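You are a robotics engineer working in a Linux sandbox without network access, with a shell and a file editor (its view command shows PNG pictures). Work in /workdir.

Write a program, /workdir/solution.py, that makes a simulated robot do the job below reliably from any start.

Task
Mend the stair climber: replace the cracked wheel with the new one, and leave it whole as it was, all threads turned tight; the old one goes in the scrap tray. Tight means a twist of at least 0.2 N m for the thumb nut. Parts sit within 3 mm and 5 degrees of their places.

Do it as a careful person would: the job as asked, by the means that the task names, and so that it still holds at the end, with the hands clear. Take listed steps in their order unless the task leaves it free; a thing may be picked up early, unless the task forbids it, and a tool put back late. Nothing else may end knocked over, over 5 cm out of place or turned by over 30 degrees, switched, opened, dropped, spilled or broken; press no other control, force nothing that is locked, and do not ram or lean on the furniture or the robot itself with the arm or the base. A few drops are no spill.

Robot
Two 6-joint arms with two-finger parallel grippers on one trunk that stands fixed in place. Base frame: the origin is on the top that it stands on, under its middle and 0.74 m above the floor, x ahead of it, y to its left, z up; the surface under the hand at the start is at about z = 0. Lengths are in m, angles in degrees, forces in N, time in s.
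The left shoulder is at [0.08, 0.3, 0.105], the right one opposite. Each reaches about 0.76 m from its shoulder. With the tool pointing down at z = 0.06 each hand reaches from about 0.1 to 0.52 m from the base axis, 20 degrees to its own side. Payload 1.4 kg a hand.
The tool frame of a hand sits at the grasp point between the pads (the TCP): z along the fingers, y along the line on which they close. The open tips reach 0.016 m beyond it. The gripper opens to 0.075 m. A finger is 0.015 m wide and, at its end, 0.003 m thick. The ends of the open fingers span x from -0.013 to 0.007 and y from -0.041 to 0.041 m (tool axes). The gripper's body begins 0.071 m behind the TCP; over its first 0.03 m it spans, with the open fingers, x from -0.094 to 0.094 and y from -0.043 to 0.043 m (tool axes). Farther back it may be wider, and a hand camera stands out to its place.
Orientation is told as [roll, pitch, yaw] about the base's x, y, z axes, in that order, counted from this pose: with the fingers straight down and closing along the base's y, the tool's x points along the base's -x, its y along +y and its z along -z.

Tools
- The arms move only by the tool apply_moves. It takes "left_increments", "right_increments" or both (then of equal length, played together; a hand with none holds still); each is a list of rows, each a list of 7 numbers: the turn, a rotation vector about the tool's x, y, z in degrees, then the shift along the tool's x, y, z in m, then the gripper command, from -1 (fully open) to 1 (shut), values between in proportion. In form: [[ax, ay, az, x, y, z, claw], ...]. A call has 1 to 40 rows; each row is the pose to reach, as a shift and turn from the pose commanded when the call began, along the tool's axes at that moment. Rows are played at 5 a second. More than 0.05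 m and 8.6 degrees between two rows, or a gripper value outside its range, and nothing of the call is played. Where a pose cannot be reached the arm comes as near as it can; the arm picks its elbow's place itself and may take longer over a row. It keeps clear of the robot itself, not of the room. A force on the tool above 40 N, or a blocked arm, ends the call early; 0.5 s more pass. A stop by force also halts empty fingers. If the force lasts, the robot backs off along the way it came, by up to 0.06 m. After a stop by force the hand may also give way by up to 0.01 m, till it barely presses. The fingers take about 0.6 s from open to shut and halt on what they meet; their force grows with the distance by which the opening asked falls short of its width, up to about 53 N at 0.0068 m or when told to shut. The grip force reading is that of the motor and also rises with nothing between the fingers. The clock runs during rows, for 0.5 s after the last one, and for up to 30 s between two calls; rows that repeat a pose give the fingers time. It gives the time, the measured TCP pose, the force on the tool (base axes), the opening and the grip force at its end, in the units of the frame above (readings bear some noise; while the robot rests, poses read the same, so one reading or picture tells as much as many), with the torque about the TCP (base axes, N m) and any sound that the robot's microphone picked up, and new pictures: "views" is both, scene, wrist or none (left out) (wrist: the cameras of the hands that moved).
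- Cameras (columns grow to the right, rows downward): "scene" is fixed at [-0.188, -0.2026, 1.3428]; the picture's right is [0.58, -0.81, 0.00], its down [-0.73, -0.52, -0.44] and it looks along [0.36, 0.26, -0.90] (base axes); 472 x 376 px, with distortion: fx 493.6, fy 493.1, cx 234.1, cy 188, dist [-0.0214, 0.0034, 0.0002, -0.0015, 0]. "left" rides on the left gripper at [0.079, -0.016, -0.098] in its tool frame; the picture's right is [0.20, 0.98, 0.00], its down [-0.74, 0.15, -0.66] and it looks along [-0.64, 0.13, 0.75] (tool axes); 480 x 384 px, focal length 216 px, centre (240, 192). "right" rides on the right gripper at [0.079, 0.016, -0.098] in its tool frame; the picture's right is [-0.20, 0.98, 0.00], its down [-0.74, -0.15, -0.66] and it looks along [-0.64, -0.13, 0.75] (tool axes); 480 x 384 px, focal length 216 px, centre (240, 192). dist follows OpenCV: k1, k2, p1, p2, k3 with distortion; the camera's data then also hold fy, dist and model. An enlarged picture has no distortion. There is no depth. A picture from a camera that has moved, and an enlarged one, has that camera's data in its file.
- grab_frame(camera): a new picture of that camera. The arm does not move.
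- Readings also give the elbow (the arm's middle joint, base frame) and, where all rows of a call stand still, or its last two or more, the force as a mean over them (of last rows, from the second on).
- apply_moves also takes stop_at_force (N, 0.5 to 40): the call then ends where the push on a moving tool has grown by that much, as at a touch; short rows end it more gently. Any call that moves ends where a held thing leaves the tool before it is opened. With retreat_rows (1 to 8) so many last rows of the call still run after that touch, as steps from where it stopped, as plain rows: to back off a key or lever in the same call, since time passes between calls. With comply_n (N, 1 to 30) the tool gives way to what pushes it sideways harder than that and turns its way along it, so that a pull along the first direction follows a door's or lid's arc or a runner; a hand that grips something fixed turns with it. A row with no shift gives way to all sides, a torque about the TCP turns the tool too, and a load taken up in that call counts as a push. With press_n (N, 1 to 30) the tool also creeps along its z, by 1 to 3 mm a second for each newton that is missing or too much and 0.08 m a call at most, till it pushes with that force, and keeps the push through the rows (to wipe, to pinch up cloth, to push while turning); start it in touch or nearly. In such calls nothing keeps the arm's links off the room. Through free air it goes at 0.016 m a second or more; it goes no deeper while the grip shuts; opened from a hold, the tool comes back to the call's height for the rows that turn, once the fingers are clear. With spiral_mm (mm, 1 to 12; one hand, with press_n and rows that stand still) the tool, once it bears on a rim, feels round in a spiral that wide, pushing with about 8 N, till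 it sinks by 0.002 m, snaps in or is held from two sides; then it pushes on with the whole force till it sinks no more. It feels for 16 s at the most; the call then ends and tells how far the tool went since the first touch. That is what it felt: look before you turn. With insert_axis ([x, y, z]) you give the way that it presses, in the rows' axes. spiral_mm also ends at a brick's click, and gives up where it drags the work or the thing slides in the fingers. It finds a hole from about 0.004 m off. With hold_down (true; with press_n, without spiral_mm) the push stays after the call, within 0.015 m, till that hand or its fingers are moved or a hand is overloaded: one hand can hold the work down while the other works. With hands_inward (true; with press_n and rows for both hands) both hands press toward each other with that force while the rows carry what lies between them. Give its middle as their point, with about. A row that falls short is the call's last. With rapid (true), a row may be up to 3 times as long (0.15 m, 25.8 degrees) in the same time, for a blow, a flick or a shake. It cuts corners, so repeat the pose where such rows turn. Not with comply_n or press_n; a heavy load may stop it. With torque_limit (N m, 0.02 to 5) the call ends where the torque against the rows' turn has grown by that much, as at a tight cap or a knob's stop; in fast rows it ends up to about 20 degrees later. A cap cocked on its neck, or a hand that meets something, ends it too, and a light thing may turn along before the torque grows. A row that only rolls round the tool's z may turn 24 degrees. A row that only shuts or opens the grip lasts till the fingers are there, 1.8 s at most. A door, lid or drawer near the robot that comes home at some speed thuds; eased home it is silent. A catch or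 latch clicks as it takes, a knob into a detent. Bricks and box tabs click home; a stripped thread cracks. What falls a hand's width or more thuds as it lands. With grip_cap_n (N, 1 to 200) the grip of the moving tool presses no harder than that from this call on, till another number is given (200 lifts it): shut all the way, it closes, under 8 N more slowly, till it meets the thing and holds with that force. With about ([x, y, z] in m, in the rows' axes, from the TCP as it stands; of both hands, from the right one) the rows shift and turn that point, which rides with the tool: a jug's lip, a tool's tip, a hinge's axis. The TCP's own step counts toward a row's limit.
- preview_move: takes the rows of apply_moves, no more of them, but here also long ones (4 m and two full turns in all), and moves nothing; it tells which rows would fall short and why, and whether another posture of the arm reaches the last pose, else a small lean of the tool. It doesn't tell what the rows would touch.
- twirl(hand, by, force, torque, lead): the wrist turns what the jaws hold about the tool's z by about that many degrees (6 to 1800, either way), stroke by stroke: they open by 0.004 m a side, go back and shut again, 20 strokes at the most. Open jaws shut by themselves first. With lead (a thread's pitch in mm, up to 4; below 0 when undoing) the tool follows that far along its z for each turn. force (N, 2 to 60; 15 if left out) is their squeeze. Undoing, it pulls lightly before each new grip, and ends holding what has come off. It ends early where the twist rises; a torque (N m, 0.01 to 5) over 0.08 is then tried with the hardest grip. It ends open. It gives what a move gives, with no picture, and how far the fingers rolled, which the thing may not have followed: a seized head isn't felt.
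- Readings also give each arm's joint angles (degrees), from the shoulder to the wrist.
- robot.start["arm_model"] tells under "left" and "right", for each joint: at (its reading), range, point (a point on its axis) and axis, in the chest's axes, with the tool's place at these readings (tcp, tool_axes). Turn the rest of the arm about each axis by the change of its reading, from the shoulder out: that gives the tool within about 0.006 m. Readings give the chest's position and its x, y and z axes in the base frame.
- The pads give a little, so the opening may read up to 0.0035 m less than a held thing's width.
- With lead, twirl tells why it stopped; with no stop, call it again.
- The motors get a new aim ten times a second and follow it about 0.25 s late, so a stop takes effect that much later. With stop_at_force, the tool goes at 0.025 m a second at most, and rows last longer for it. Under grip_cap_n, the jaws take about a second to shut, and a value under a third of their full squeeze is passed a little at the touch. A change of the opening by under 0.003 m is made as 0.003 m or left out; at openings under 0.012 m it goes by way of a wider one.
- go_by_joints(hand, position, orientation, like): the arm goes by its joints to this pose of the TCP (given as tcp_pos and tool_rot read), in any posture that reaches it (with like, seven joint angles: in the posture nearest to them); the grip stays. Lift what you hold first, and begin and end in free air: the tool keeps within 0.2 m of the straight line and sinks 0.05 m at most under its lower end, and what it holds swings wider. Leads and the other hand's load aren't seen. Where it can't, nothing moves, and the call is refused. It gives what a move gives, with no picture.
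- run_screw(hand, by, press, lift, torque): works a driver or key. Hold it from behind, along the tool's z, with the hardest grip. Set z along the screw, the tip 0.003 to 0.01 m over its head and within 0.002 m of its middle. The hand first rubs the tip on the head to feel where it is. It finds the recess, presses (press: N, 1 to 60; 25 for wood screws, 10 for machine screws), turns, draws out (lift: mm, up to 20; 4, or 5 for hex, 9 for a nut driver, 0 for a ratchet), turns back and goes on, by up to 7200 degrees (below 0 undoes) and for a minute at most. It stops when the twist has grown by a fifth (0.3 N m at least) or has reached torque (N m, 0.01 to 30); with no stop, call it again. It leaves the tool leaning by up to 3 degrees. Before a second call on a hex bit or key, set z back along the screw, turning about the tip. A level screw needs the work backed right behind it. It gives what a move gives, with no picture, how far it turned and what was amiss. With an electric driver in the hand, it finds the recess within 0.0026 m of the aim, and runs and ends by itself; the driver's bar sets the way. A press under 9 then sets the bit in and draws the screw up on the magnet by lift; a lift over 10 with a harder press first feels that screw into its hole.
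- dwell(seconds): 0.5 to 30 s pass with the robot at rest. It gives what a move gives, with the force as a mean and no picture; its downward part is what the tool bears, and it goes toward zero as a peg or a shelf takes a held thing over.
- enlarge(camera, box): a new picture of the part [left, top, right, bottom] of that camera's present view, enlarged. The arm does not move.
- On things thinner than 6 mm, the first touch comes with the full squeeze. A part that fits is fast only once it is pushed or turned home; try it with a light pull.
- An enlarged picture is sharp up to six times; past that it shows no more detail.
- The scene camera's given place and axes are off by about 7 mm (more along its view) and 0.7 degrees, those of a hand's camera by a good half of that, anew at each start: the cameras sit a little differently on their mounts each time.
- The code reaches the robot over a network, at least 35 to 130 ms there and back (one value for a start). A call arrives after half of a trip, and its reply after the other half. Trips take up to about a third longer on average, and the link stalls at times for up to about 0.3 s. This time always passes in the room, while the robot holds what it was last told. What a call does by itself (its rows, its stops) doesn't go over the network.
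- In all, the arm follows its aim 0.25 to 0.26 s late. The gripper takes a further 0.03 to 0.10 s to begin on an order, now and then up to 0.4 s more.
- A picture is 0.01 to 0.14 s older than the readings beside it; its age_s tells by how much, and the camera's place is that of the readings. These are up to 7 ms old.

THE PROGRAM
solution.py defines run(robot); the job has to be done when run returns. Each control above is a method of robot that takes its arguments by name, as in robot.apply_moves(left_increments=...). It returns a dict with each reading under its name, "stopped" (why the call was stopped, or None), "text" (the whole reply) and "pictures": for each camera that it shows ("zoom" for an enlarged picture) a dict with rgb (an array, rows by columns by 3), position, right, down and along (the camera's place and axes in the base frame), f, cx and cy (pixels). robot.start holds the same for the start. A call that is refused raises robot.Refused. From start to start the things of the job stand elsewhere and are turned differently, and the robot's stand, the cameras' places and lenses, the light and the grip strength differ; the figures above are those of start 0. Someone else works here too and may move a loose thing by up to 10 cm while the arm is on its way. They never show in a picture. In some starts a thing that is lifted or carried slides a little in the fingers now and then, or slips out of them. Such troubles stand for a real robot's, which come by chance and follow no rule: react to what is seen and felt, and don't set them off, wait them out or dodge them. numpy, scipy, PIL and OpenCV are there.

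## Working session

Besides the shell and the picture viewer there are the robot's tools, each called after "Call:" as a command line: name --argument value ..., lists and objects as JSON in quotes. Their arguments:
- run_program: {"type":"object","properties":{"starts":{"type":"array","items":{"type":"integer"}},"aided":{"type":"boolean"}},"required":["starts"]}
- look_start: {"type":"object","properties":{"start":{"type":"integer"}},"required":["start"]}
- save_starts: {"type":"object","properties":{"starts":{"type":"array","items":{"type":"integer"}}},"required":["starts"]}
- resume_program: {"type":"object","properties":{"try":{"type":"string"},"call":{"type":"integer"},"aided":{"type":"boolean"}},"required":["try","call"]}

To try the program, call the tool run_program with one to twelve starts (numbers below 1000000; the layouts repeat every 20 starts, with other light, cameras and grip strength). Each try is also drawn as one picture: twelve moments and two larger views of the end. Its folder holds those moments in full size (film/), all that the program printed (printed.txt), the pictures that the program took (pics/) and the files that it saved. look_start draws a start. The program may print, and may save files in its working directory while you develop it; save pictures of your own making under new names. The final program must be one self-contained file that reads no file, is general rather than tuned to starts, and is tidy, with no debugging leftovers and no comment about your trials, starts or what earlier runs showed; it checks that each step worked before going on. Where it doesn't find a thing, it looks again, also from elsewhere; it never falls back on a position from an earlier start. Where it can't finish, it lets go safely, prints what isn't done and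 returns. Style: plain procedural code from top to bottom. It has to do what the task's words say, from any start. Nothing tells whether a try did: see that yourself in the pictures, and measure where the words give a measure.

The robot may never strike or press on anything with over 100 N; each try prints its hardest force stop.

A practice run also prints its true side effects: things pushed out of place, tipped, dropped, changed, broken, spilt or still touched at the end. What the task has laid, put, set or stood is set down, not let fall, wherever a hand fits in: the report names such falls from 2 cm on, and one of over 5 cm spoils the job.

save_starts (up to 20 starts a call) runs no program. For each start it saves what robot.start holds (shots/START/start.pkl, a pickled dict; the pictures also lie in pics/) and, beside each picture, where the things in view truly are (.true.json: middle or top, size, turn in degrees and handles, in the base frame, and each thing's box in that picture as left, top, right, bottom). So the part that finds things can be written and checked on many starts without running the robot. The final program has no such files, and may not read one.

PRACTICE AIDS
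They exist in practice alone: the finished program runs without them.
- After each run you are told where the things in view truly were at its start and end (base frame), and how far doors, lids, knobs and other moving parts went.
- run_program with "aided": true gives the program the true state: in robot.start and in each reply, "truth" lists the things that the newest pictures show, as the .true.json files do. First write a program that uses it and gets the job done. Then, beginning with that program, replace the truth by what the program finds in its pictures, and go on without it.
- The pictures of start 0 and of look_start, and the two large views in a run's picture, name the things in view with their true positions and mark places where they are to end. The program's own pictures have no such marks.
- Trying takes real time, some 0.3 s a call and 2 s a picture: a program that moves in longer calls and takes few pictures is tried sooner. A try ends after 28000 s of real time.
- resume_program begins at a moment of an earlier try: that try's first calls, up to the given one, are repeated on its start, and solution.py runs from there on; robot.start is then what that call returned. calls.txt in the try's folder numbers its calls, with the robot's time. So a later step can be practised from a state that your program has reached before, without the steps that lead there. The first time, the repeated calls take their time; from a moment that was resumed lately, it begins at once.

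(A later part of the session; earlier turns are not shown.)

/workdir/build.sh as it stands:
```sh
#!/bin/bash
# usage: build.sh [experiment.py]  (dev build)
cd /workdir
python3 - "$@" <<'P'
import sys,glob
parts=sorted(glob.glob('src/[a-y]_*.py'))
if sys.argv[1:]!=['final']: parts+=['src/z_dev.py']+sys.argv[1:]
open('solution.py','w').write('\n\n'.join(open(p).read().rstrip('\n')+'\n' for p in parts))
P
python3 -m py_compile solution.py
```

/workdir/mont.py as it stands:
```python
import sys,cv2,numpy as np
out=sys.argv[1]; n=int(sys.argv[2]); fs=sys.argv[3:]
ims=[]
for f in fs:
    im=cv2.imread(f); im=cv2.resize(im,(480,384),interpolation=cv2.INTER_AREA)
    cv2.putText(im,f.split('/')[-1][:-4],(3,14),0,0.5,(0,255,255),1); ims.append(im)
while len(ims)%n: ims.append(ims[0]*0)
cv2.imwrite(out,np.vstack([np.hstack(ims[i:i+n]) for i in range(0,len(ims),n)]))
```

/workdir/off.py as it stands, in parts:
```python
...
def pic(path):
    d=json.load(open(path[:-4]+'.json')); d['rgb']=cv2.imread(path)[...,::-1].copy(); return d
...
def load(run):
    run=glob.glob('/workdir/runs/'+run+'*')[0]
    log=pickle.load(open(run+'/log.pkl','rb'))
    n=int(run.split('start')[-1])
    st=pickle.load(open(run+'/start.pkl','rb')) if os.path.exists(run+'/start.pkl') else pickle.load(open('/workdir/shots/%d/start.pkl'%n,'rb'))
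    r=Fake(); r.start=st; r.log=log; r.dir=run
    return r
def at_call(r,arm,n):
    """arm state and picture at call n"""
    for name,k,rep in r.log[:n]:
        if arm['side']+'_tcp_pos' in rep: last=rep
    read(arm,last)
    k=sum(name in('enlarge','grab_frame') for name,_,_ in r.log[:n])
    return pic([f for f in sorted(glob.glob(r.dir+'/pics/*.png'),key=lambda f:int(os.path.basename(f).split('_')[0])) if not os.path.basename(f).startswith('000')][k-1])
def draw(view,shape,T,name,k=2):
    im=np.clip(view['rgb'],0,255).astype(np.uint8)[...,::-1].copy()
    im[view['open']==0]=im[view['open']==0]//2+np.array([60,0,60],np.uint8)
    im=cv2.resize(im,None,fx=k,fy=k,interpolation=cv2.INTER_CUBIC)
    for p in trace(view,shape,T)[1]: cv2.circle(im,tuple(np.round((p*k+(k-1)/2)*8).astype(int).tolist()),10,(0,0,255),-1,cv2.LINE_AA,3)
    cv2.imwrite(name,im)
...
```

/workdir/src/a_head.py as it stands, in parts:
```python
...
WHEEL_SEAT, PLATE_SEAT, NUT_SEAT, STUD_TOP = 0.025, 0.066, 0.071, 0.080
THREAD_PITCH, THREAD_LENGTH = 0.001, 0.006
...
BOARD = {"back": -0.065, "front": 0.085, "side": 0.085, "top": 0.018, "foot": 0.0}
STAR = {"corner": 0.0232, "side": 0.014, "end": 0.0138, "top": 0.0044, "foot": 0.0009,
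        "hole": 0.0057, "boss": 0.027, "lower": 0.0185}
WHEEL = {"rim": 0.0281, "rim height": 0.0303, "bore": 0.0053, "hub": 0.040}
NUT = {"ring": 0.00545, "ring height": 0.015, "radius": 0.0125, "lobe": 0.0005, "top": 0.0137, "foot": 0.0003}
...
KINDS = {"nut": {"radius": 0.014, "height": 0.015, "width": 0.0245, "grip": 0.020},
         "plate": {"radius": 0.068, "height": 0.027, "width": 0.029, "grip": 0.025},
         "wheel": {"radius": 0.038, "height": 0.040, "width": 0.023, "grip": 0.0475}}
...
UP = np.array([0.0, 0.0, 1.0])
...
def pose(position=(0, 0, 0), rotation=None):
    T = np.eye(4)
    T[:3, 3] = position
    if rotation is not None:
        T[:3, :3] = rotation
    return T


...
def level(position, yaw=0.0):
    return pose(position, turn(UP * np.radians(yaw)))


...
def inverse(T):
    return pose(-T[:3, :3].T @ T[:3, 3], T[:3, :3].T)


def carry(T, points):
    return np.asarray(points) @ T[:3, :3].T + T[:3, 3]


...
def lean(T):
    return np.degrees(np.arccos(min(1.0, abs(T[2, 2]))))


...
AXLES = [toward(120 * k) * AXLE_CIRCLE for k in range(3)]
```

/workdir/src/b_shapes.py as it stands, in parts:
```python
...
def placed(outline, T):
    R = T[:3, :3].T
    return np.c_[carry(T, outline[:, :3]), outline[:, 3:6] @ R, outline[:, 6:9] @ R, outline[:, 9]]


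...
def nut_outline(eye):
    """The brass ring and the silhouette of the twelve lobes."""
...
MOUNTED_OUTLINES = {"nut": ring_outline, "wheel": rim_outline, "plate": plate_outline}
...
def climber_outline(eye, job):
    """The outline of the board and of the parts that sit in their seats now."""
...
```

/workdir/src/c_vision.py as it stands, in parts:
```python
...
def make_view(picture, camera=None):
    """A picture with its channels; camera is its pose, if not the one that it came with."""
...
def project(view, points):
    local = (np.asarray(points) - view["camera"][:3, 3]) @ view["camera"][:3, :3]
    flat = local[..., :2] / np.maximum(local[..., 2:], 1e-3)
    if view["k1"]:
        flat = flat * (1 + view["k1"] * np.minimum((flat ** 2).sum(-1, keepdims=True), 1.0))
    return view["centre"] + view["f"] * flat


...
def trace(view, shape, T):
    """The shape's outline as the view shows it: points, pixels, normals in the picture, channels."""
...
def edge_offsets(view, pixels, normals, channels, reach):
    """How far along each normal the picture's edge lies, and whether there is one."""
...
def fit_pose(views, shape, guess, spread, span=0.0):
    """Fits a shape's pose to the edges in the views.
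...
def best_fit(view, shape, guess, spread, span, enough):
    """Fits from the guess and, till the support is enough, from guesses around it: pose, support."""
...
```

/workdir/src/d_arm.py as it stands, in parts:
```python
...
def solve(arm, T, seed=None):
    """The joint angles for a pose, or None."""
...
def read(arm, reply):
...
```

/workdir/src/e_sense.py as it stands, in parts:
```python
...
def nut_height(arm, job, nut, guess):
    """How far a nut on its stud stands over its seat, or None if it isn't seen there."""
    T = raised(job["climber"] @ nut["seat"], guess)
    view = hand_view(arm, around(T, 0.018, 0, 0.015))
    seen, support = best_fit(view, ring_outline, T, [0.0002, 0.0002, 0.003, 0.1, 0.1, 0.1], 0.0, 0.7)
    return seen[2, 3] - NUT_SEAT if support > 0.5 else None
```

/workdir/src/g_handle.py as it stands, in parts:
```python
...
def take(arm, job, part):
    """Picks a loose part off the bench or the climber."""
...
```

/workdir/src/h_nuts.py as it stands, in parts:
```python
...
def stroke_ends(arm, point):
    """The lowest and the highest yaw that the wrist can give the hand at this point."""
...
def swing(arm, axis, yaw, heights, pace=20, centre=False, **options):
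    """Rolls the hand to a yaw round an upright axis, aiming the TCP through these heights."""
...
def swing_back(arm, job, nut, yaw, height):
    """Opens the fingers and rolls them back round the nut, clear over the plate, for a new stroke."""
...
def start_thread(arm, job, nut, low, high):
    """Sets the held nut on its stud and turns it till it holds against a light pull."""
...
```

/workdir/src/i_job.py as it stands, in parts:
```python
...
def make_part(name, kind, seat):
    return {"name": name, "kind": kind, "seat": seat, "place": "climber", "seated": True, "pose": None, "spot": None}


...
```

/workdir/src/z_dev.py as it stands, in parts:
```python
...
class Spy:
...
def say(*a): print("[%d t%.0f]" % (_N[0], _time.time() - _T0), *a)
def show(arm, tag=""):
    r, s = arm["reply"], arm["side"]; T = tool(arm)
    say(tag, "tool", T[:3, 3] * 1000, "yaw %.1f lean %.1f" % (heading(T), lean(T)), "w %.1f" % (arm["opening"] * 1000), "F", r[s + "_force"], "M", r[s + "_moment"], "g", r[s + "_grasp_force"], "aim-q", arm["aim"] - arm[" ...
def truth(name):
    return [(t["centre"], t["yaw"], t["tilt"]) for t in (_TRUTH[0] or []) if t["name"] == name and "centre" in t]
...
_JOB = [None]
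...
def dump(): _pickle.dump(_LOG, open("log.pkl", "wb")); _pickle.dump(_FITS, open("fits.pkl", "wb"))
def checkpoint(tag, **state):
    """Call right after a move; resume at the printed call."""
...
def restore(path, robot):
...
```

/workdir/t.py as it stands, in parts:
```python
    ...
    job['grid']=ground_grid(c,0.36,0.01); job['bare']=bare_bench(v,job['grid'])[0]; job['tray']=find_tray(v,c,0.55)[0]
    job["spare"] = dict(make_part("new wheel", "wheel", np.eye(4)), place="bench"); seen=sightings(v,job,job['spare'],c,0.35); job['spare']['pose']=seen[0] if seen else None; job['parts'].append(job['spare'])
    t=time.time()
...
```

```bash
cd /workdir && cat > exp/e6.py <<'P'
def nuts(): return [t for t in truth("thumb nut") if t[0][2] > 0.05]
def run(robot):
    robot = Spy(robot)
    st = restore("/workdir/runs/017_start4/ck_plateon.pkl", robot); job, arm = st["job"], st["arm"]; _JOB[0] = job
    try:
        nut = job["nuts"][0]
        point = (job["climber"] @ nut["seat"])[:3, 3] + UP * KINDS["nut"]["grip"]
        low, high = stroke_ends(arm, point)
        take(arm, job, nut)
        start_thread(arm, job, nut, low, high)
        height = THREAD_LENGTH - THREAD_PITCH * (high - low) / 360
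        for i in range(14):
            swing_back(arm, job, nut, high, height)
            say("height", nut_height(arm, job, nut, height), height, nuts())
            if i == 6: checkpoint("low", job=job, arm=arm, height=height)
            z = point[2] + height
            height = max(0, height - THREAD_PITCH * (high - low) / 360)
            stopped = swing(arm, point, low, (z, point[2] + height), pace=20 if i < 6 else 6, opening=0.0, torque_limit=0.3)
            show(arm, "stroke"); say(nuts())
            if stopped: print(arm["reply"]["text"]); break
        for limit in (0.3, 0.5, 0.8, 1.2, 2.0):
            swing_back(arm, job, nut, high - 60, 0); say(nuts())
            stopped = swing(arm, point, high - 120, (point[2], point[2]), pace=3, opening=0.0, torque_limit=limit)
            show(arm, "limit %s" % limit); say(nuts()); print([l for l in arm["reply"]["text"].split("\n") if not l.startswith(("left_", "right_", "chest"))])
    finally:
        dump()
P
./build.sh exp/e6.py; ls runs/017_start4/ | grep -E "fit_(051|054|059|206|214|217|219|222|247|250|198|201)"; python3 mont.py tmp/m.png 4 runs/017_start4/fit_{051,054,059,201,206,214,217,222,224,247,250,198}_*.jpg
```

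```text
fit_051_20.jpg
fit_054_21.jpg
fit_059_22.jpg
fit_198_63.jpg
fit_201_64.jpg
fit_206_66.jpg
fit_214_68.jpg
fit_217_69.jpg
fit_219_70.jpg
fit_222_71.jpg
fit_247_81.jpg
fit_250_82.jpg
```

Call:
resume_program --try "017_start4" --call 265 --aided true

```text
start 4: the program crashed; ended at 635 s after 69 calls; force stops 0; side effects: none; picture: runs/018_start4/film.png
truly, at the start (base frame, m): wheel middle [0.275, -0.266, 0.02], turned 58.0 degrees; wheel middle [0.389, -0.09, 0.045], turned -90.0 degrees; wheel middle [0.308, -0.043, 0.045], turned -90.0 degrees; star plate middle [0.348, -0.09, 0.08], turned -90.0 degrees; thumb nut middle [0.389, -0.09, 0.078], turned -90.0 degrees; thumb nut middle [0.308, -0.043, 0.078], turned -90.0 degrees; thumb nut middle [0.308, -0.137, 0.078], turned -90.0 degrees; cracked wheel middle [0.308, -0.137, 0.045], turned -90.0 degrees; scrap tray top [0.33, -0.425, 0.004], turned -90.0 degrees; scrap tray middle [0.33, -0.425, 0.018], turned -90.0 degrees; stock carton middle [0.475, 0.475, 0.025], turned -91.0 degrees; stock carton middle [0.285, 0.475, 0.025], turned -89.0 degrees; leaflet middle [0.59, -0.049, 0.133], turned -76.0 degrees; stock carton middle [0.665, 0.475, 0.025], turned -89.0 degrees; stock carton middle [0.475, -0.655, 0.025], turned -89.0 degrees; stock carton middle [0.285, -0.655, 0.025], turned -91.0 degrees
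truly, at the end (base frame, m): wheel middle [0.308, -0.137, 0.045], turned 84.0 degrees; wheel middle [0.308, -0.043, 0.045], turned -90.0 degrees; star plate middle [0.348, -0.09, 0.08], turned -90.0 degrees; thumb nut middle [0.235, 0.03, 0.008], turned -103.0 degrees; thumb nut middle [0.238, -0.191, 0.008], turned -58.0 degrees; cracked wheel middle [0.328, -0.42, 0.024], turned -151.0 degrees; stock carton middle [0.475, 0.475, 0.025], turned -91.0 degrees; stock carton middle [0.285, 0.475, 0.025], turned -89.0 degrees; stock carton middle [0.665, 0.475, 0.025], turned -89.0 degrees; leaflet middle [0.59, -0.049, 0.133], turned -76.0 degrees
     fit 0.59 [-0.43  1.31 -0.51] [-0.32 -1.33 -0.1 ]
[303 t817]   see nut True | tcp [223.91  29.24  18.5 ] yaw 63.6 lean 0.3 w 42.5 F [2.7, 3.0, 4.6] Mz -0.02 
[308 t829]   settle   | tcp [224.09  31.53  32.87] yaw 63.5 lean 0.3 w 42.5 F [-0.2, -1.5, 0.0] Mz 0.03 
[310 t832]       fit 0.59 [ 0.41 -0.57 -0.19] [ 0.94 -0.59  0.53]
[310 t832]   see nut True | tcp [224.82  32.53  18.66] yaw 63.5 lean 0.3 w 42.5 F [-0.3, -0.8, 1.2] Mz -0.02 
[314 t841]   settle   | tcp [225.26  31.12  33.39] yaw 63.5 lean 0.2 w 42.5 F [-0.6, -0.8, 1.1] Mz -0.02 
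[316 t844]       fit 0.59 [-0.31  0.49 -0.4 ] [ 0.03 -0.35 -0.38]
[316 t844]   see nut True | tcp [224.03  31.14  17.88] yaw 63.5 lean 0.2 w 42.5 F [0.5, 0.4, 4.7] Mz -0.03 
[316 t844]   straddle nut False | tcp [224.03  31.14  17.88] yaw 63.5 lean 0.2 w 42.5 F [0.5, 0.4, 4.7] Mz -0.03 
[317 t847]   travel   | tcp [225.86  33.25  32.46] yaw 63.5 lean 0.2 w 42.5 F [0.7, 1.9, 1.3] Mz 0.02 
[318 t848]       fit 0.60 [-0.14 -1.15  0.84] [ 0.96 -0.46  0.37]
[318 t848]   see nut True | tcp [225.86  33.25  32.46] yaw 63.5 lean 0.2 w 42.5 F [0.7, 1.9, 1.3] Mz 0.02 
[320 t851]       fit 0.64 [ 0.6   1.23 -0.39] [ 0.82 -0.37  0.13]
[320 t851]   see nut True | tcp [224.53  31.43  18.44] yaw 63.5 lean 0.0 w 42.5 F [2.0, 1.8, 4.0] Mz 0.02 
[325 t863]   settle   | tcp [225.75  30.74  34.34] yaw 63.6 lean 0.3 w 42.5 F [0.7, -1.2, 1.5] Mz 0.03 
[327 t866]       fit 0.63 [-1.07  0.07 -0.23] [ 1.04 -0.32 -0.36]
[327 t866]   see nut True | tcp [225.7   32.54  18.02] yaw 63.6 lean 0.1 w 42.4 F [1.1, 0.2, 5.1] Mz 0.04 
[332 t877]   settle   | tcp [224.69  32.54  33.35] yaw 63.5 lean 0.2 w 42.5 F [0.2, 0.5, 1.2] Mz 0.03 
[334 t880]       fit 0.58 [ 1.06 -0.34  0.13] [ 1.06 -0.48  0.65]
[334 t880]   see nut True | tcp [224.23  30.44  18.21] yaw 63.5 lean 0.3 w 42.5 F [1.0, 0.4, 5.6] Mz -0.01 
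[334 t880]   straddle nut False | tcp [224.23  30.44  18.21] yaw 63.5 lean 0.3 w 42.5 F [1.0, 0.4, 5.6] Mz -0.01 
Traceback (most recent call last):
  File "solution.py", line 1475, in run
    take(arm, job, nut)
    ~~~~^^^^^^^^^^^^^^^
  File "solution.py", line 1443, in g
    r = f(*a, **k)
  File "solution.py", line 1104, in take
    raise Trouble("the " + part["name"] + " can't be gripped")
<run_path>.Trouble: the nut can't be gripped
```

View /workdir/tmp/m.png

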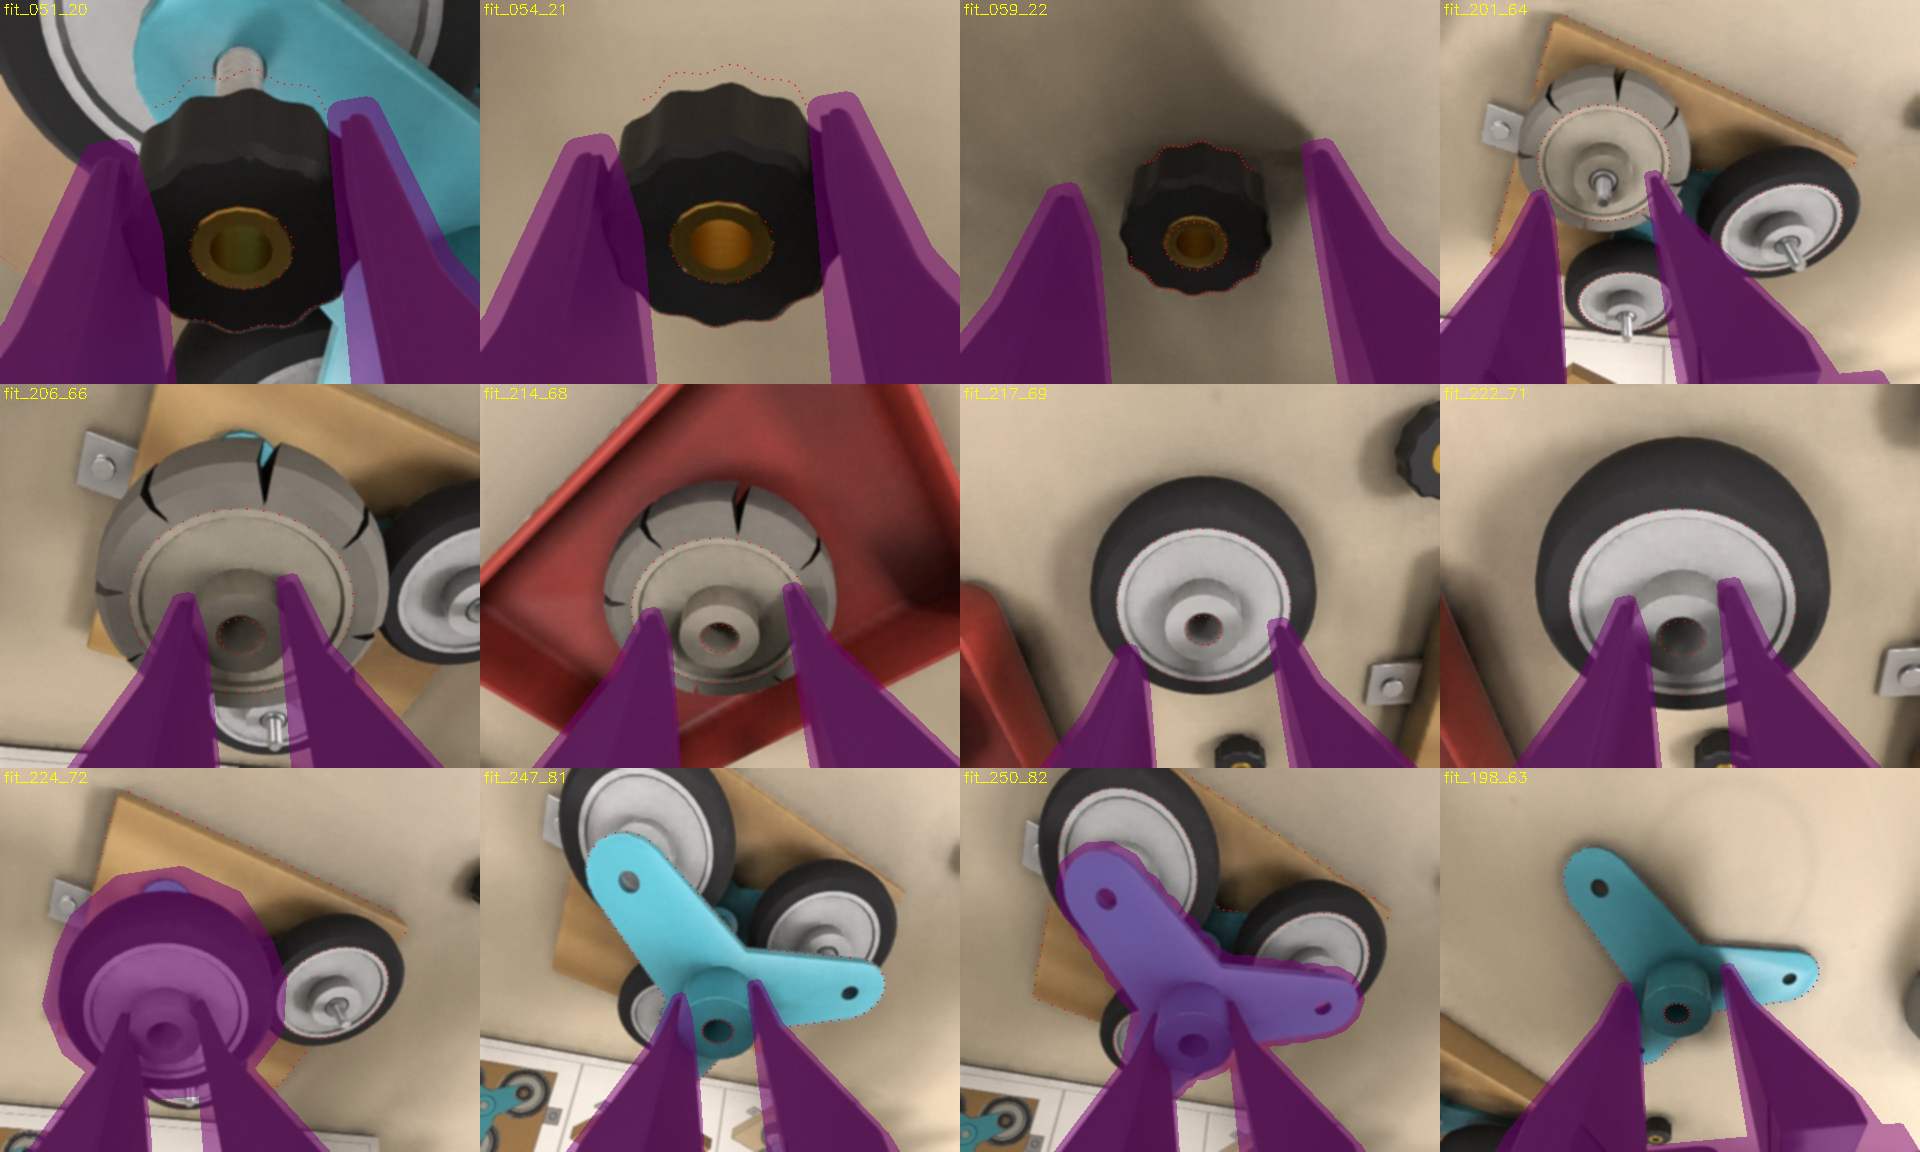

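```bash
cd /workdir && ls runs/018_start4/pics | head -5; cat >> off.py <<'P'
def fits(run):
    """(call, view, shape name, T, support, parts) of each fit of a run"""
    run=glob.glob('/workdir/runs/'+run+'*')[0]
    log=pickle.load(open(run+'/log.pkl','rb')); F=pickle.load(open(run+'/fits.pkl','rb'))
    files=[f for f in sorted(glob.glob(run+'/pics/*.png'),key=lambda f:int(os.path.basename(f).split('_')[0])) if 'zoom' in os.path.basename(f)]
    calls=[n for n,(name,_,_) in enumerate(log,1) if name=='enlarge']
    first=F[0][0]; base=0
    if first>len(log) or os.path.exists(run+'/resumed'): pass
    base=min(f[0] for f in F)-calls[0] if min(f[0] for f in F)>30 else 0
    assert len(files)==len(calls),(len(files),len(calls))
    for n,meta,op,name,T,s,parts in F:
        def get(n=n,meta=meta,op=op):
            v=make_view(pic(files[calls.index(n-base)]),meta['camera']); v['open']=np.unpackbits(op)[:v['open'].size].reshape(v['open'].shape); return v
        yield n,get,name,T,s,parts
P
cat > t2.py <<'P'
from off import *
ims=[]
for run in ('017','018'):
  for n,get,name,T,s,parts in fits(run):
    if name=='nut_outline':
        print(run,n,T[:3,3]*1000,'%.1f %.2f'%(lean(T),s))
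        if run=='017' or len(ims)<12:
            v=get(); c=project(v,T[:3,3]+UP*0.008); r=0.022*v['f']/np.linalg.norm(v['camera'][:3,3]-T[:3,3])
            M=np.array([[200/r,0,200-c[0]*200/r],[0,200/r,200-c[1]*200/r]])
            ims.append(cv2.warpAffine((255*(np.clip(v['rgb'],0,255)/255)**0.5).astype(np.uint8)[...,::-1],M,(400,400),flags=cv2.INTER_CUBIC))
cv2.imwrite('tmp/m.png',np.vstack([np.hstack(ims[i:i+4]) for i in range(0,12,4)]))
P
python3 t2.py
```

```text
309_zoom.json
309_zoom.png
311_zoom.json
311_zoom.png
318_zoom.json
017 51 [377.94 -93.92  93.8 ] 0.8 0.62
017 54 [222.94  28.7   50.14] 0.8 0.63
017 59 [227.32  31.79  -4.37] 0.3 0.59
017 121 [298.17 -48.81  92.6 ] 1.0 0.64
017 124 [ 366.1  -263.27   45.01] 2.6 0.65
017 131 [ 363.26 -261.69   -5.89] 1.7 0.63
017 166 [ 295.96 -138.55   87.53] 0.9 0.59
017 169 [ 235.   -192.87   49.56] 0.7 0.63
017 175 [ 227.84 -193.4    -1.44] 2.4 0.73
018 267 [223.62  31.11  -3.76] 1.8 0.62
018 269 [225.06  31.65  -4.27] 1.0 0.62
018 276 [225.6   30.94  -4.23] 0.8 0.58
018 283 [227.03  30.71  -4.57] 1.4 0.58
018 285 [225.75  30.22  -3.68] 0.8 0.65
018 287 [225.35  31.8   -4.38] 1.2 0.59
018 292 [224.98  31.09  -3.8 ] 1.3 0.58
018 299 [224.91  31.52  -4.23] 0.5 0.57
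018 301 [225.18  30.54  -3.4 ] 0.6 0.60
018 303 [224.76  31.85  -3.92] 1.4 0.59
018 310 [225.17  31.27  -4.11] 1.1 0.59
018 316 [224.86  31.76  -4.5 ] 0.4 0.59
018 318 [224.72  30.61  -3.66] 1.1 0.60
018 320 [225.32  31.85  -4.05] 0.9 0.64
018 327 [224.25  31.92  -4.28] 1.1 0.63
018 334 [225.31  31.57  -4.15] 1.2 0.58
```

View /workdir/tmp/m.png

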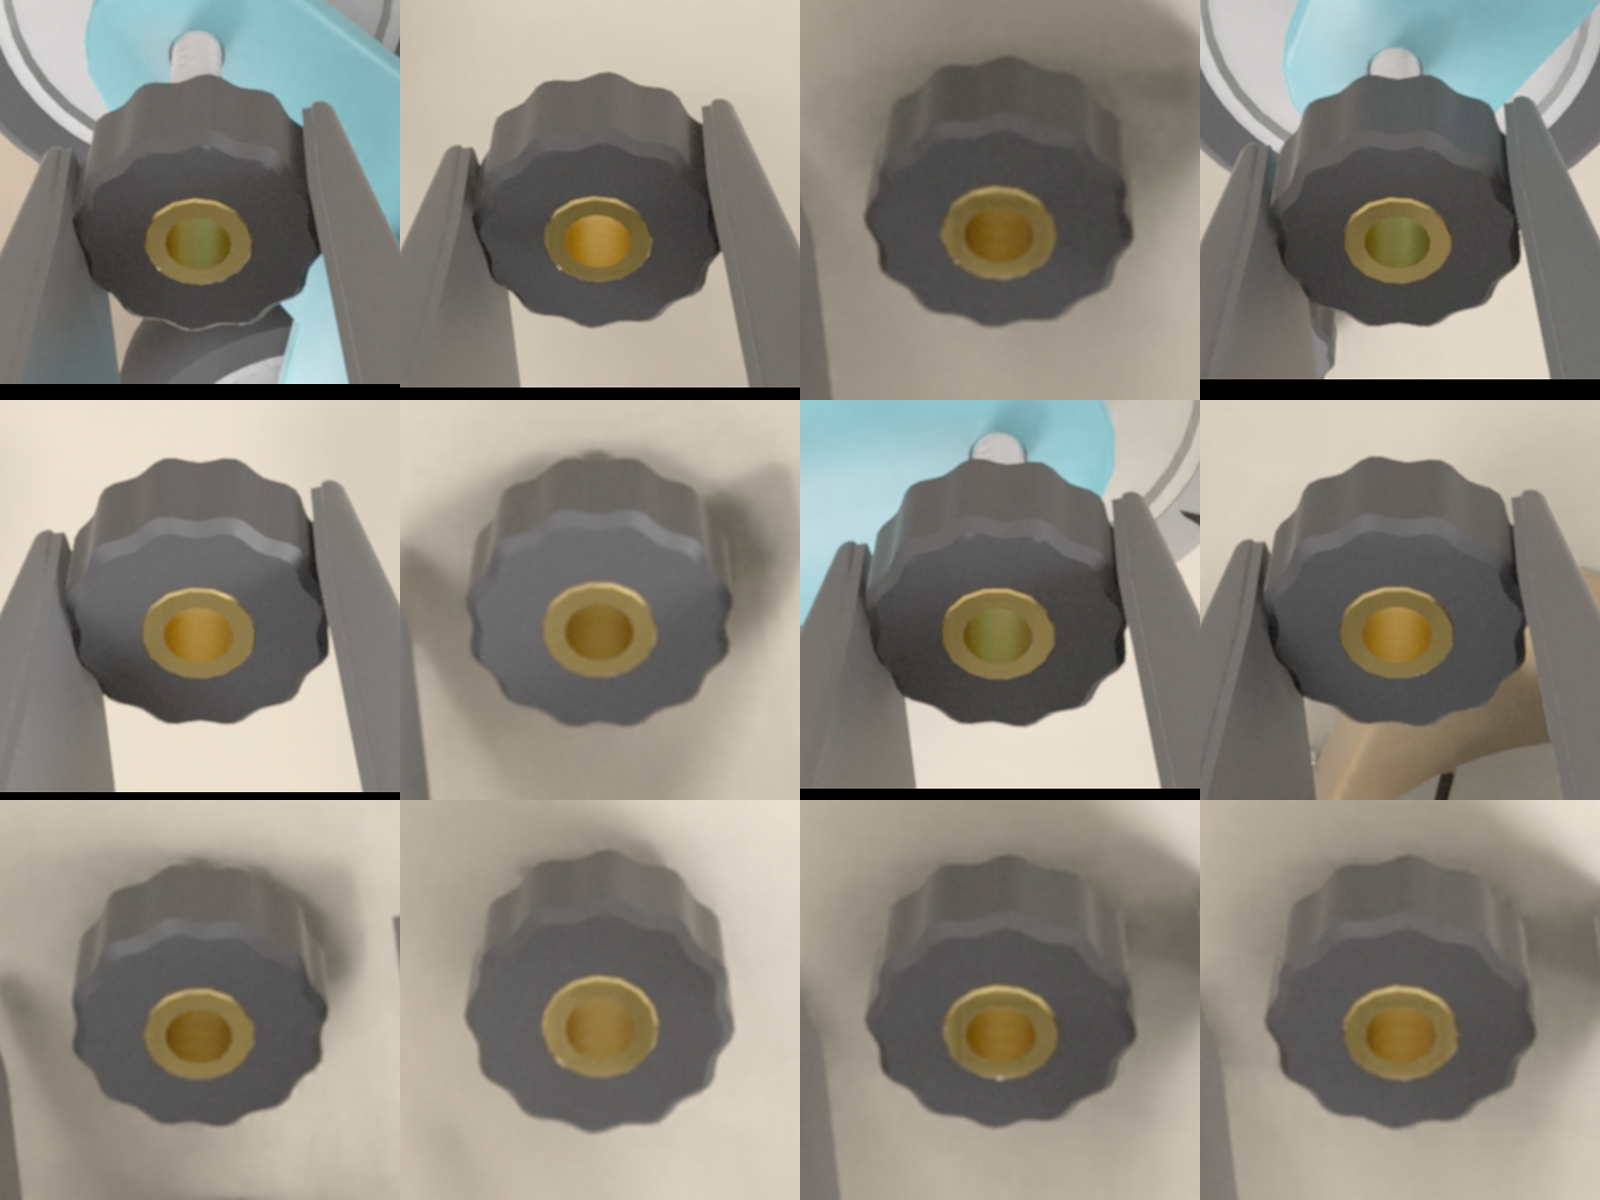

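```bash
cd /workdir && cat > cal.py <<'P'
from off import *
import off,sys
def job_of(parts):
    job={"wheels":[make_part("wheel","wheel",pose(a+UP*WHEEL_SEAT)) for a in AXLES],"nuts":[make_part("nut","nut",pose(a+UP*NUT_SEAT)) for a in AXLES],"plate":make_part("plate","plate",pose(UP*PLATE_SEAT))}
    job["parts"]=job["wheels"]+job["nuts"]+[job["plate"]]
    if len(parts)>7:
        k=[p[0] for p in parts].index('cracked wheel'); job['parts'].append(make_part('new wheel','wheel',job['parts'][k]['seat']))
    for p,(name,place,seated) in zip(job["parts"],parts): p["place"]=place; p["seated"]=seated; p['name']=name
    return job
def bundle(items,params,iters=4,sig=0.002):
    """items: [view, shape, T, spread]"""
    n=len(params); p0=np.array([d[k] for d,k in params])
    for it in range(iters):
        H=np.eye(n)/sig**2; g=(p0-np.array([d[k] for d,k in params]))/sig**2; sup=[]
        for item in items:
            view,shape,T,spread=item
            T,s,_=fit_pose([view],shape,T,spread); item[2]=T; sup.append(s)
            pts,px,nm,ch=trace(view,shape,T); cam=view['camera']; depth=(pts-cam[:3,3])@cam[:3,2]
            reach=max(2,int(round(0.0007*view['f']/np.median(depth))))
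            off_,found=edge_offsets(view,px,nm,ch,reach)
            inward=-(nm*(px-view['centre'])).sum(1)/view['f']; slope=np.c_[nm,inward]@cam[:3,:3].T*(view['f']/depth)[:,None]
            A=np.c_[slope,np.cross(pts-T[:3,3],slope)]; B=[]
            for d,k in params:
                d[k]+=1e-7; q=trace(view,shape,T)[1]; d[k]-=1e-7
                B.append(((q-px)*nm).sum(1)/1e-7 if len(q)==len(px) else np.zeros(len(px)))
            B=np.array(B).T; B[abs(B)>1e5]=0; w=found/((reach/4)**2+off_**2)/4
            ax=np.kron(np.eye(2),T[:3,:3]); P=ax@np.diag(1/np.r_[spread[:3],np.radians(spread[3:])]**2)@ax.T
            AA=A.T@(A*w[:,None])+P; AB=A.T@(B*w[:,None])
            H+=B.T@(B*w[:,None])-AB.T@np.linalg.solve(AA,AB); g+=B.T@(w*off_)-AB.T@np.linalg.solve(AA,A.T@(w*off_))
        step=np.linalg.solve(H,g); sd=np.sqrt(np.diag(np.linalg.inv(H)))
        for (d,k),s in zip(params,step): d[k]+=s
        print('support %.3f'%np.mean(sup),' '.join('%s=%.2f(%.2f)'%(k,d[k]*1000,e*1000) for (d,k),e in zip(params,sd)),flush=True)
P
cat > t2.py <<'P'
from cal import *
NUT.update(foot=0.0037,phase=0.0)
def seated(eye):
    R=level((0,0,0),NUT['phase']*1000*5); return placed(nut_outline(carry(inverse(R),eye)),R)
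MOUNTED_OUTLINES['nut']=seated
items=[]
for n,get,name,T,s,parts in fits('017'):
    if name=='<lambda>' and parts and len(parts)>7 and s>0.6 and (n<17 or 60<n<70 or n%4==0 or n>176):
        job=job_of(parts); items.append([get(),(lambda eye,job=job:climber_outline(eye,job)),T,[0.002]*3+[1]*3])
print(len(items))
for ph in (0,0.003):
    NUT['phase']=ph; print(ph,np.mean([fit_pose([v],sh,T,sp)[1] for v,sh,T,sp in items[:4]]))
    draw(*items[2][:3],'tmp/a%d.png'%(ph>0),3)
pickle.dump(0,open('tmp/x','wb'))
P
python3 t2.py; python3 - <<'P'
import cv2,numpy as np
cv2.imwrite('/workdir/tmp/m.png',cv2.imread('/workdir/tmp/a0.png'))
P
```

```text
30
0 0.7507941136281203
0.003 0.569561239682647
```

View /workdir/tmp/m.png

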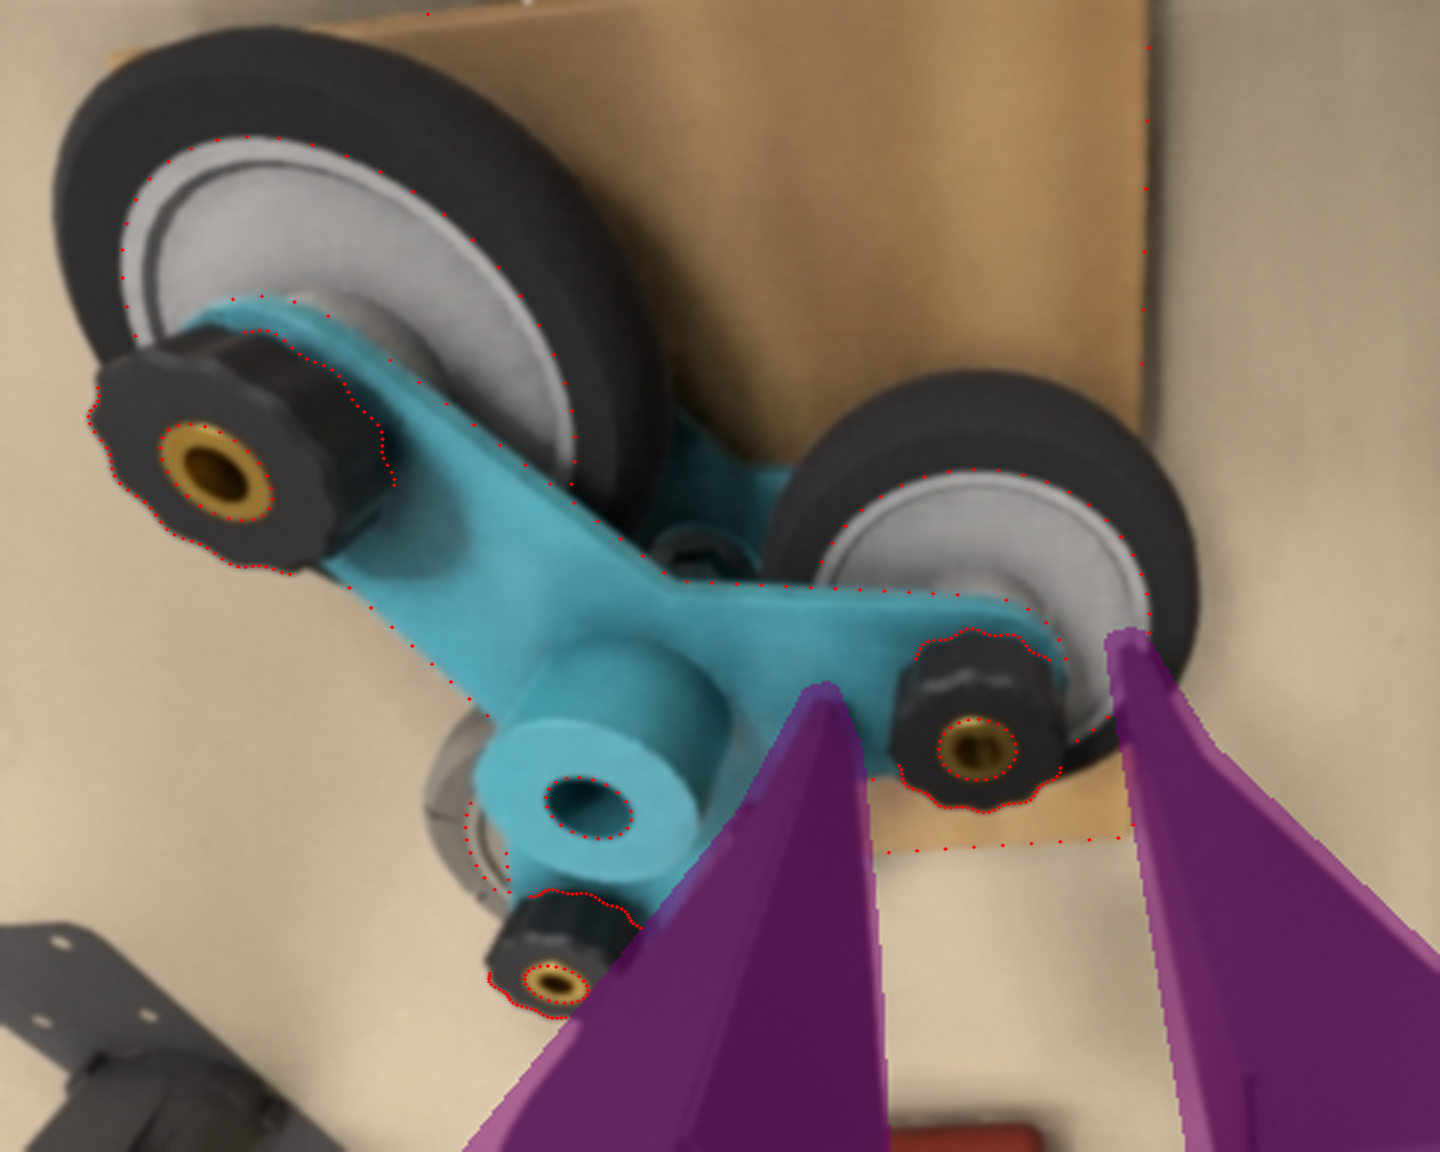

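```bash
cd /workdir && cat > t2.py <<'P'
from cal import *
NUT.update(foot=0.0037,phase=0.0)
def seated(eye):
    R=level((0,0,0),NUT['phase']*1000*5); return placed(nut_outline(carry(inverse(R),eye)),R)
MOUNTED_OUTLINES['nut']=seated
items=[];close=[]
for run in ('017','018'):
  for n,get,name,T,s,parts in fits(run):
    if name=='<lambda>' and parts and len(parts)>7 and s>0.6 and (n<17 or 60<n<70 or n%4==0 or n>176):
        job=job_of(parts); items.append([get(),(lambda eye,job=job:climber_outline(eye,job)),T,[0.002]*3+[1]*3])
    elif name.endswith('_outline') and (run=='017' or n%3==0):
        v=get(); T=best_fit(v,globals()[name],T,[0.004]*3+[1,1,12 if 'nut' in name else 0.1],0.0,0.9)[0] if 'nut' in name else T
        items.append([v,globals()[name],T,[0.002]*3+[1]*3]); close.append((run,n,name,items[-1]))
params=[(NUT,k) for k in NUT]+[(BOARD,k) for k in BOARD]+[(STAR,k) for k in STAR]+[(WHEEL,k) for k in WHEEL]
bundle(items,params,4,0.001)
for run,n,name,(v,sh,T,sp) in close:
    T,s,I=fit_pose([v],sh,T,sp); C=np.linalg.inv(I+np.diag([1e4]*3+[3000]*3)); print(run,n,name,T[:3,3]*1000,'lean %.1f s %.2f'%(lean(T),s),np.sqrt(np.diag(C))[:3]*1000)
P
python3 t2.py
```

```text
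support 0.838 ring=5.45(0.02) ring height=14.93(0.20) radius=12.48(0.04) lobe=0.38(0.02) top=13.72(0.21) foot=3.63(0.21) phase=-0.00(0.05) back=-64.91(0.07) front=84.86(0.10) side=84.98(0.08) top=18.17(0.26) foot=0.95(0.43) corner=23.16(0.05) side=14.01(0.05) end=13.77(0.04) top=4.36(0.22) foot=0.69(0.23) hole=5.70(0.02) boss=26.86(0.21) lower=19.37(0.48) rim=28.06(0.02) rim height=30.48(0.21) bore=5.55(0.15) hub=39.69(0.34)
support 0.871 ring=5.46(0.02) ring height=14.91(0.20) radius=12.46(0.04) lobe=0.36(0.01) top=13.75(0.21) foot=3.60(0.21) phase=-0.01(0.06) back=-64.85(0.07) front=84.82(0.10) side=84.95(0.08) top=18.26(0.25) foot=1.22(0.40) corner=23.15(0.05) side=14.01(0.05) end=13.75(0.04) top=4.35(0.22) foot=0.59(0.22) hole=5.70(0.02) boss=26.82(0.21) lower=19.64(0.33) rim=28.04(0.02) rim height=30.55(0.20) bore=5.69(0.08) hub=39.47(0.25)
support 0.880 ring=5.46(0.02) ring height=14.89(0.20) radius=12.45(0.04) lobe=0.36(0.01) top=13.75(0.21) foot=3.57(0.21) phase=-0.02(0.06) back=-64.83(0.07) front=84.80(0.09) side=84.93(0.08) top=18.29(0.25) foot=1.30(0.40) corner=23.15(0.05) side=14.00(0.05) end=13.74(0.04) top=4.33(0.22) foot=0.52(0.22) hole=5.70(0.02) boss=26.80(0.21) lower=19.74(0.33) rim=28.03(0.02) rim height=30.56(0.20) bore=5.74(0.06) hub=39.48(0.24)
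support 0.881 ring=5.46(0.02) ring height=14.87(0.20) radius=12.44(0.04) lobe=0.35(0.01) top=13.75(0.21) foot=3.54(0.21) phase=-0.02(0.06) back=-64.82(0.07) front=84.79(0.09) side=84.91(0.08) top=18.30(0.25) foot=1.27(0.40) corner=23.15(0.05) side=13.99(0.05) end=13.72(0.04) top=4.32(0.22) foot=0.45(0.22) hole=5.70(0.02) boss=26.79(0.21) lower=19.78(0.33) rim=28.03(0.02) rim height=30.55(0.20) bore=5.78(0.06) hub=39.50(0.24)
017 5 plate_outline [333.31 -77.09  67.7 ] lean 3.2 s 0.69 [0.31 0.21 0.51]
017 51 nut_outline [377.52 -93.53  93.13] lean 1.0 s 0.88 [0.27 0.26 0.39]
017 54 nut_outline [223.18  29.02  49.77] lean 0.9 s 0.95 [0.22 0.26 0.35]
017 59 nut_outline [223.8   27.82   1.54] lean 0.9 s 0.95 [0.21 0.22 0.3 ]
017 121 nut_outline [298.11 -48.92  92.6 ] lean 1.7 s 0.96 [0.29 0.19 0.35]
017 124 nut_outline [ 360.66 -262.59   50.87] lean 0.6 s 0.96 [0.32 0.15 0.36]
017 131 nut_outline [ 358.58 -261.33   -0.2 ] lean 0.9 s 0.90 [0.24 0.13 0.29]
017 166 nut_outline [ 299.31 -142.02   92.92] lean 1.4 s 0.97 [0.24 0.23 0.34]
017 169 nut_outline [ 229.85 -194.75   55.57] lean 1.6 s 0.99 [0.29 0.18 0.34]
017 175 nut_outline [ 226.31 -194.08    0.38] lean 1.0 s 0.87 [0.28 0.14 0.32]
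017 190 plate_outline [321.91 -92.54  85.6 ] lean 0.6 s 0.87 [0.11 0.09 0.21]
017 193 plate_outline [132.27 -82.9   48.59] lean 1.0 s 0.78 [0.11 0.13 0.21]
017 198 plate_outline [131.74 -83.89   0.96] lean 0.7 s 0.68 [0.13 0.2  0.29]
017 206 wheel_outline [ 297.16 -140.12   83.02] lean 1.1 s 0.82 [0.29 0.23 0.26]
017 209 wheel_outline [ 330.15 -432.84   71.21] lean 0.3 s 0.81 [0.26 0.25 0.24]
017 214 wheel_outline [ 312.39 -425.52    4.79] lean 0.9 s 0.82 [0.33 0.37 0.38]
017 217 wheel_outline [ 261.51 -270.23    0.61] lean 1.0 s 0.91 [0.35 0.24 0.35]
017 219 wheel_outline [ 261.72 -270.4     0.27] lean 0.9 s 0.88 [0.37 0.27 0.34]
017 222 wheel_outline [ 261.75 -270.08   11.04] lean 0.7 s 0.81 [0.28 0.2  0.23]
017 225 wheel_outline [ 295.94 -138.65   91.32] lean 1.3 s 0.79 [0.28 0.21 0.23]
017 234 wheel_outline [ 296.26 -140.13   25.09] lean 0.7 s 0.77 [0.3  0.21 0.25]
017 239 plate_outline [134.41 -83.41  -0.38] lean 0.3 s 0.72 [0.19 0.26 0.45]
017 241 plate_outline [133.98 -84.28   1.14] lean 0.8 s 0.64 [0.13 0.18 0.26]
017 244 plate_outline [134.87 -84.91  11.95] lean 0.7 s 0.83 [0.1  0.14 0.23]
017 247 plate_outline [320.91 -90.37  92.64] lean 0.8 s 0.85 [0.12 0.09 0.2 ]
017 262 plate_outline [322.15 -93.09  66.09] lean 0.6 s 0.84 [0.12 0.09 0.23]
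018 267 nut_outline [221.11  28.02   1.83] lean 1.0 s 1.00 [0.16 0.18 0.3 ]
018 276 nut_outline [222.41  27.33   1.33] lean 1.0 s 0.92 [0.2  0.2  0.28]
018 285 nut_outline [223.06  26.92   2.02] lean 1.0 s 0.96 [0.18 0.19 0.3 ]
018 303 nut_outline [221.51  27.95   1.75] lean 0.9 s 0.87 [0.21 0.21 0.29]
018 318 nut_outline [221.92  27.35   2.08] lean 0.9 s 0.96 [0.18 0.18 0.3 ]
018 327 nut_outline [221.14  28.18   1.33] lean 1.1 s 0.90 [0.19 0.2  0.28]
```

```bash
cd /workdir && python3 - <<'P'
s=open('src/a_head.py').read()
old=s[s.index('BOARD = '):s.index('TRAY = ')]
new='''BOARD = {"back": -0.0649, "front": 0.0849, "side": 0.085, "top": 0.0182, "foot": 0.001}
STAR = {"corner": 0.0232, "side": 0.014, "end": 0.0138, "top": 0.0044, "foot": 0.0006,
        "hole": 0.0057, "boss": 0.0269, "lower": 0.0197}
WHEEL = {"rim": 0.02805, "rim height": 0.0305, "bore": 0.00575, "hub": 0.0396}
NUT = {"ring": 0.00546, "ring height": 0.0149, "radius": 0.01245, "lobe": 0.00036, "top": 0.0138, "foot": 0.0036}
'''
open('src/a_head.py','w').write(s.replace(old,new))
s=open('exp/e6.py').read()
s=s.replace('''        take(arm, job, nut)
''','''        for n in job["nuts"]: n["pose"][2, 3] = 0
        take(arm, job, nut)
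''')
open('exp/e6.py','w').write(s)
P
./build.sh exp/e6.py
```

```text
(no output)
```

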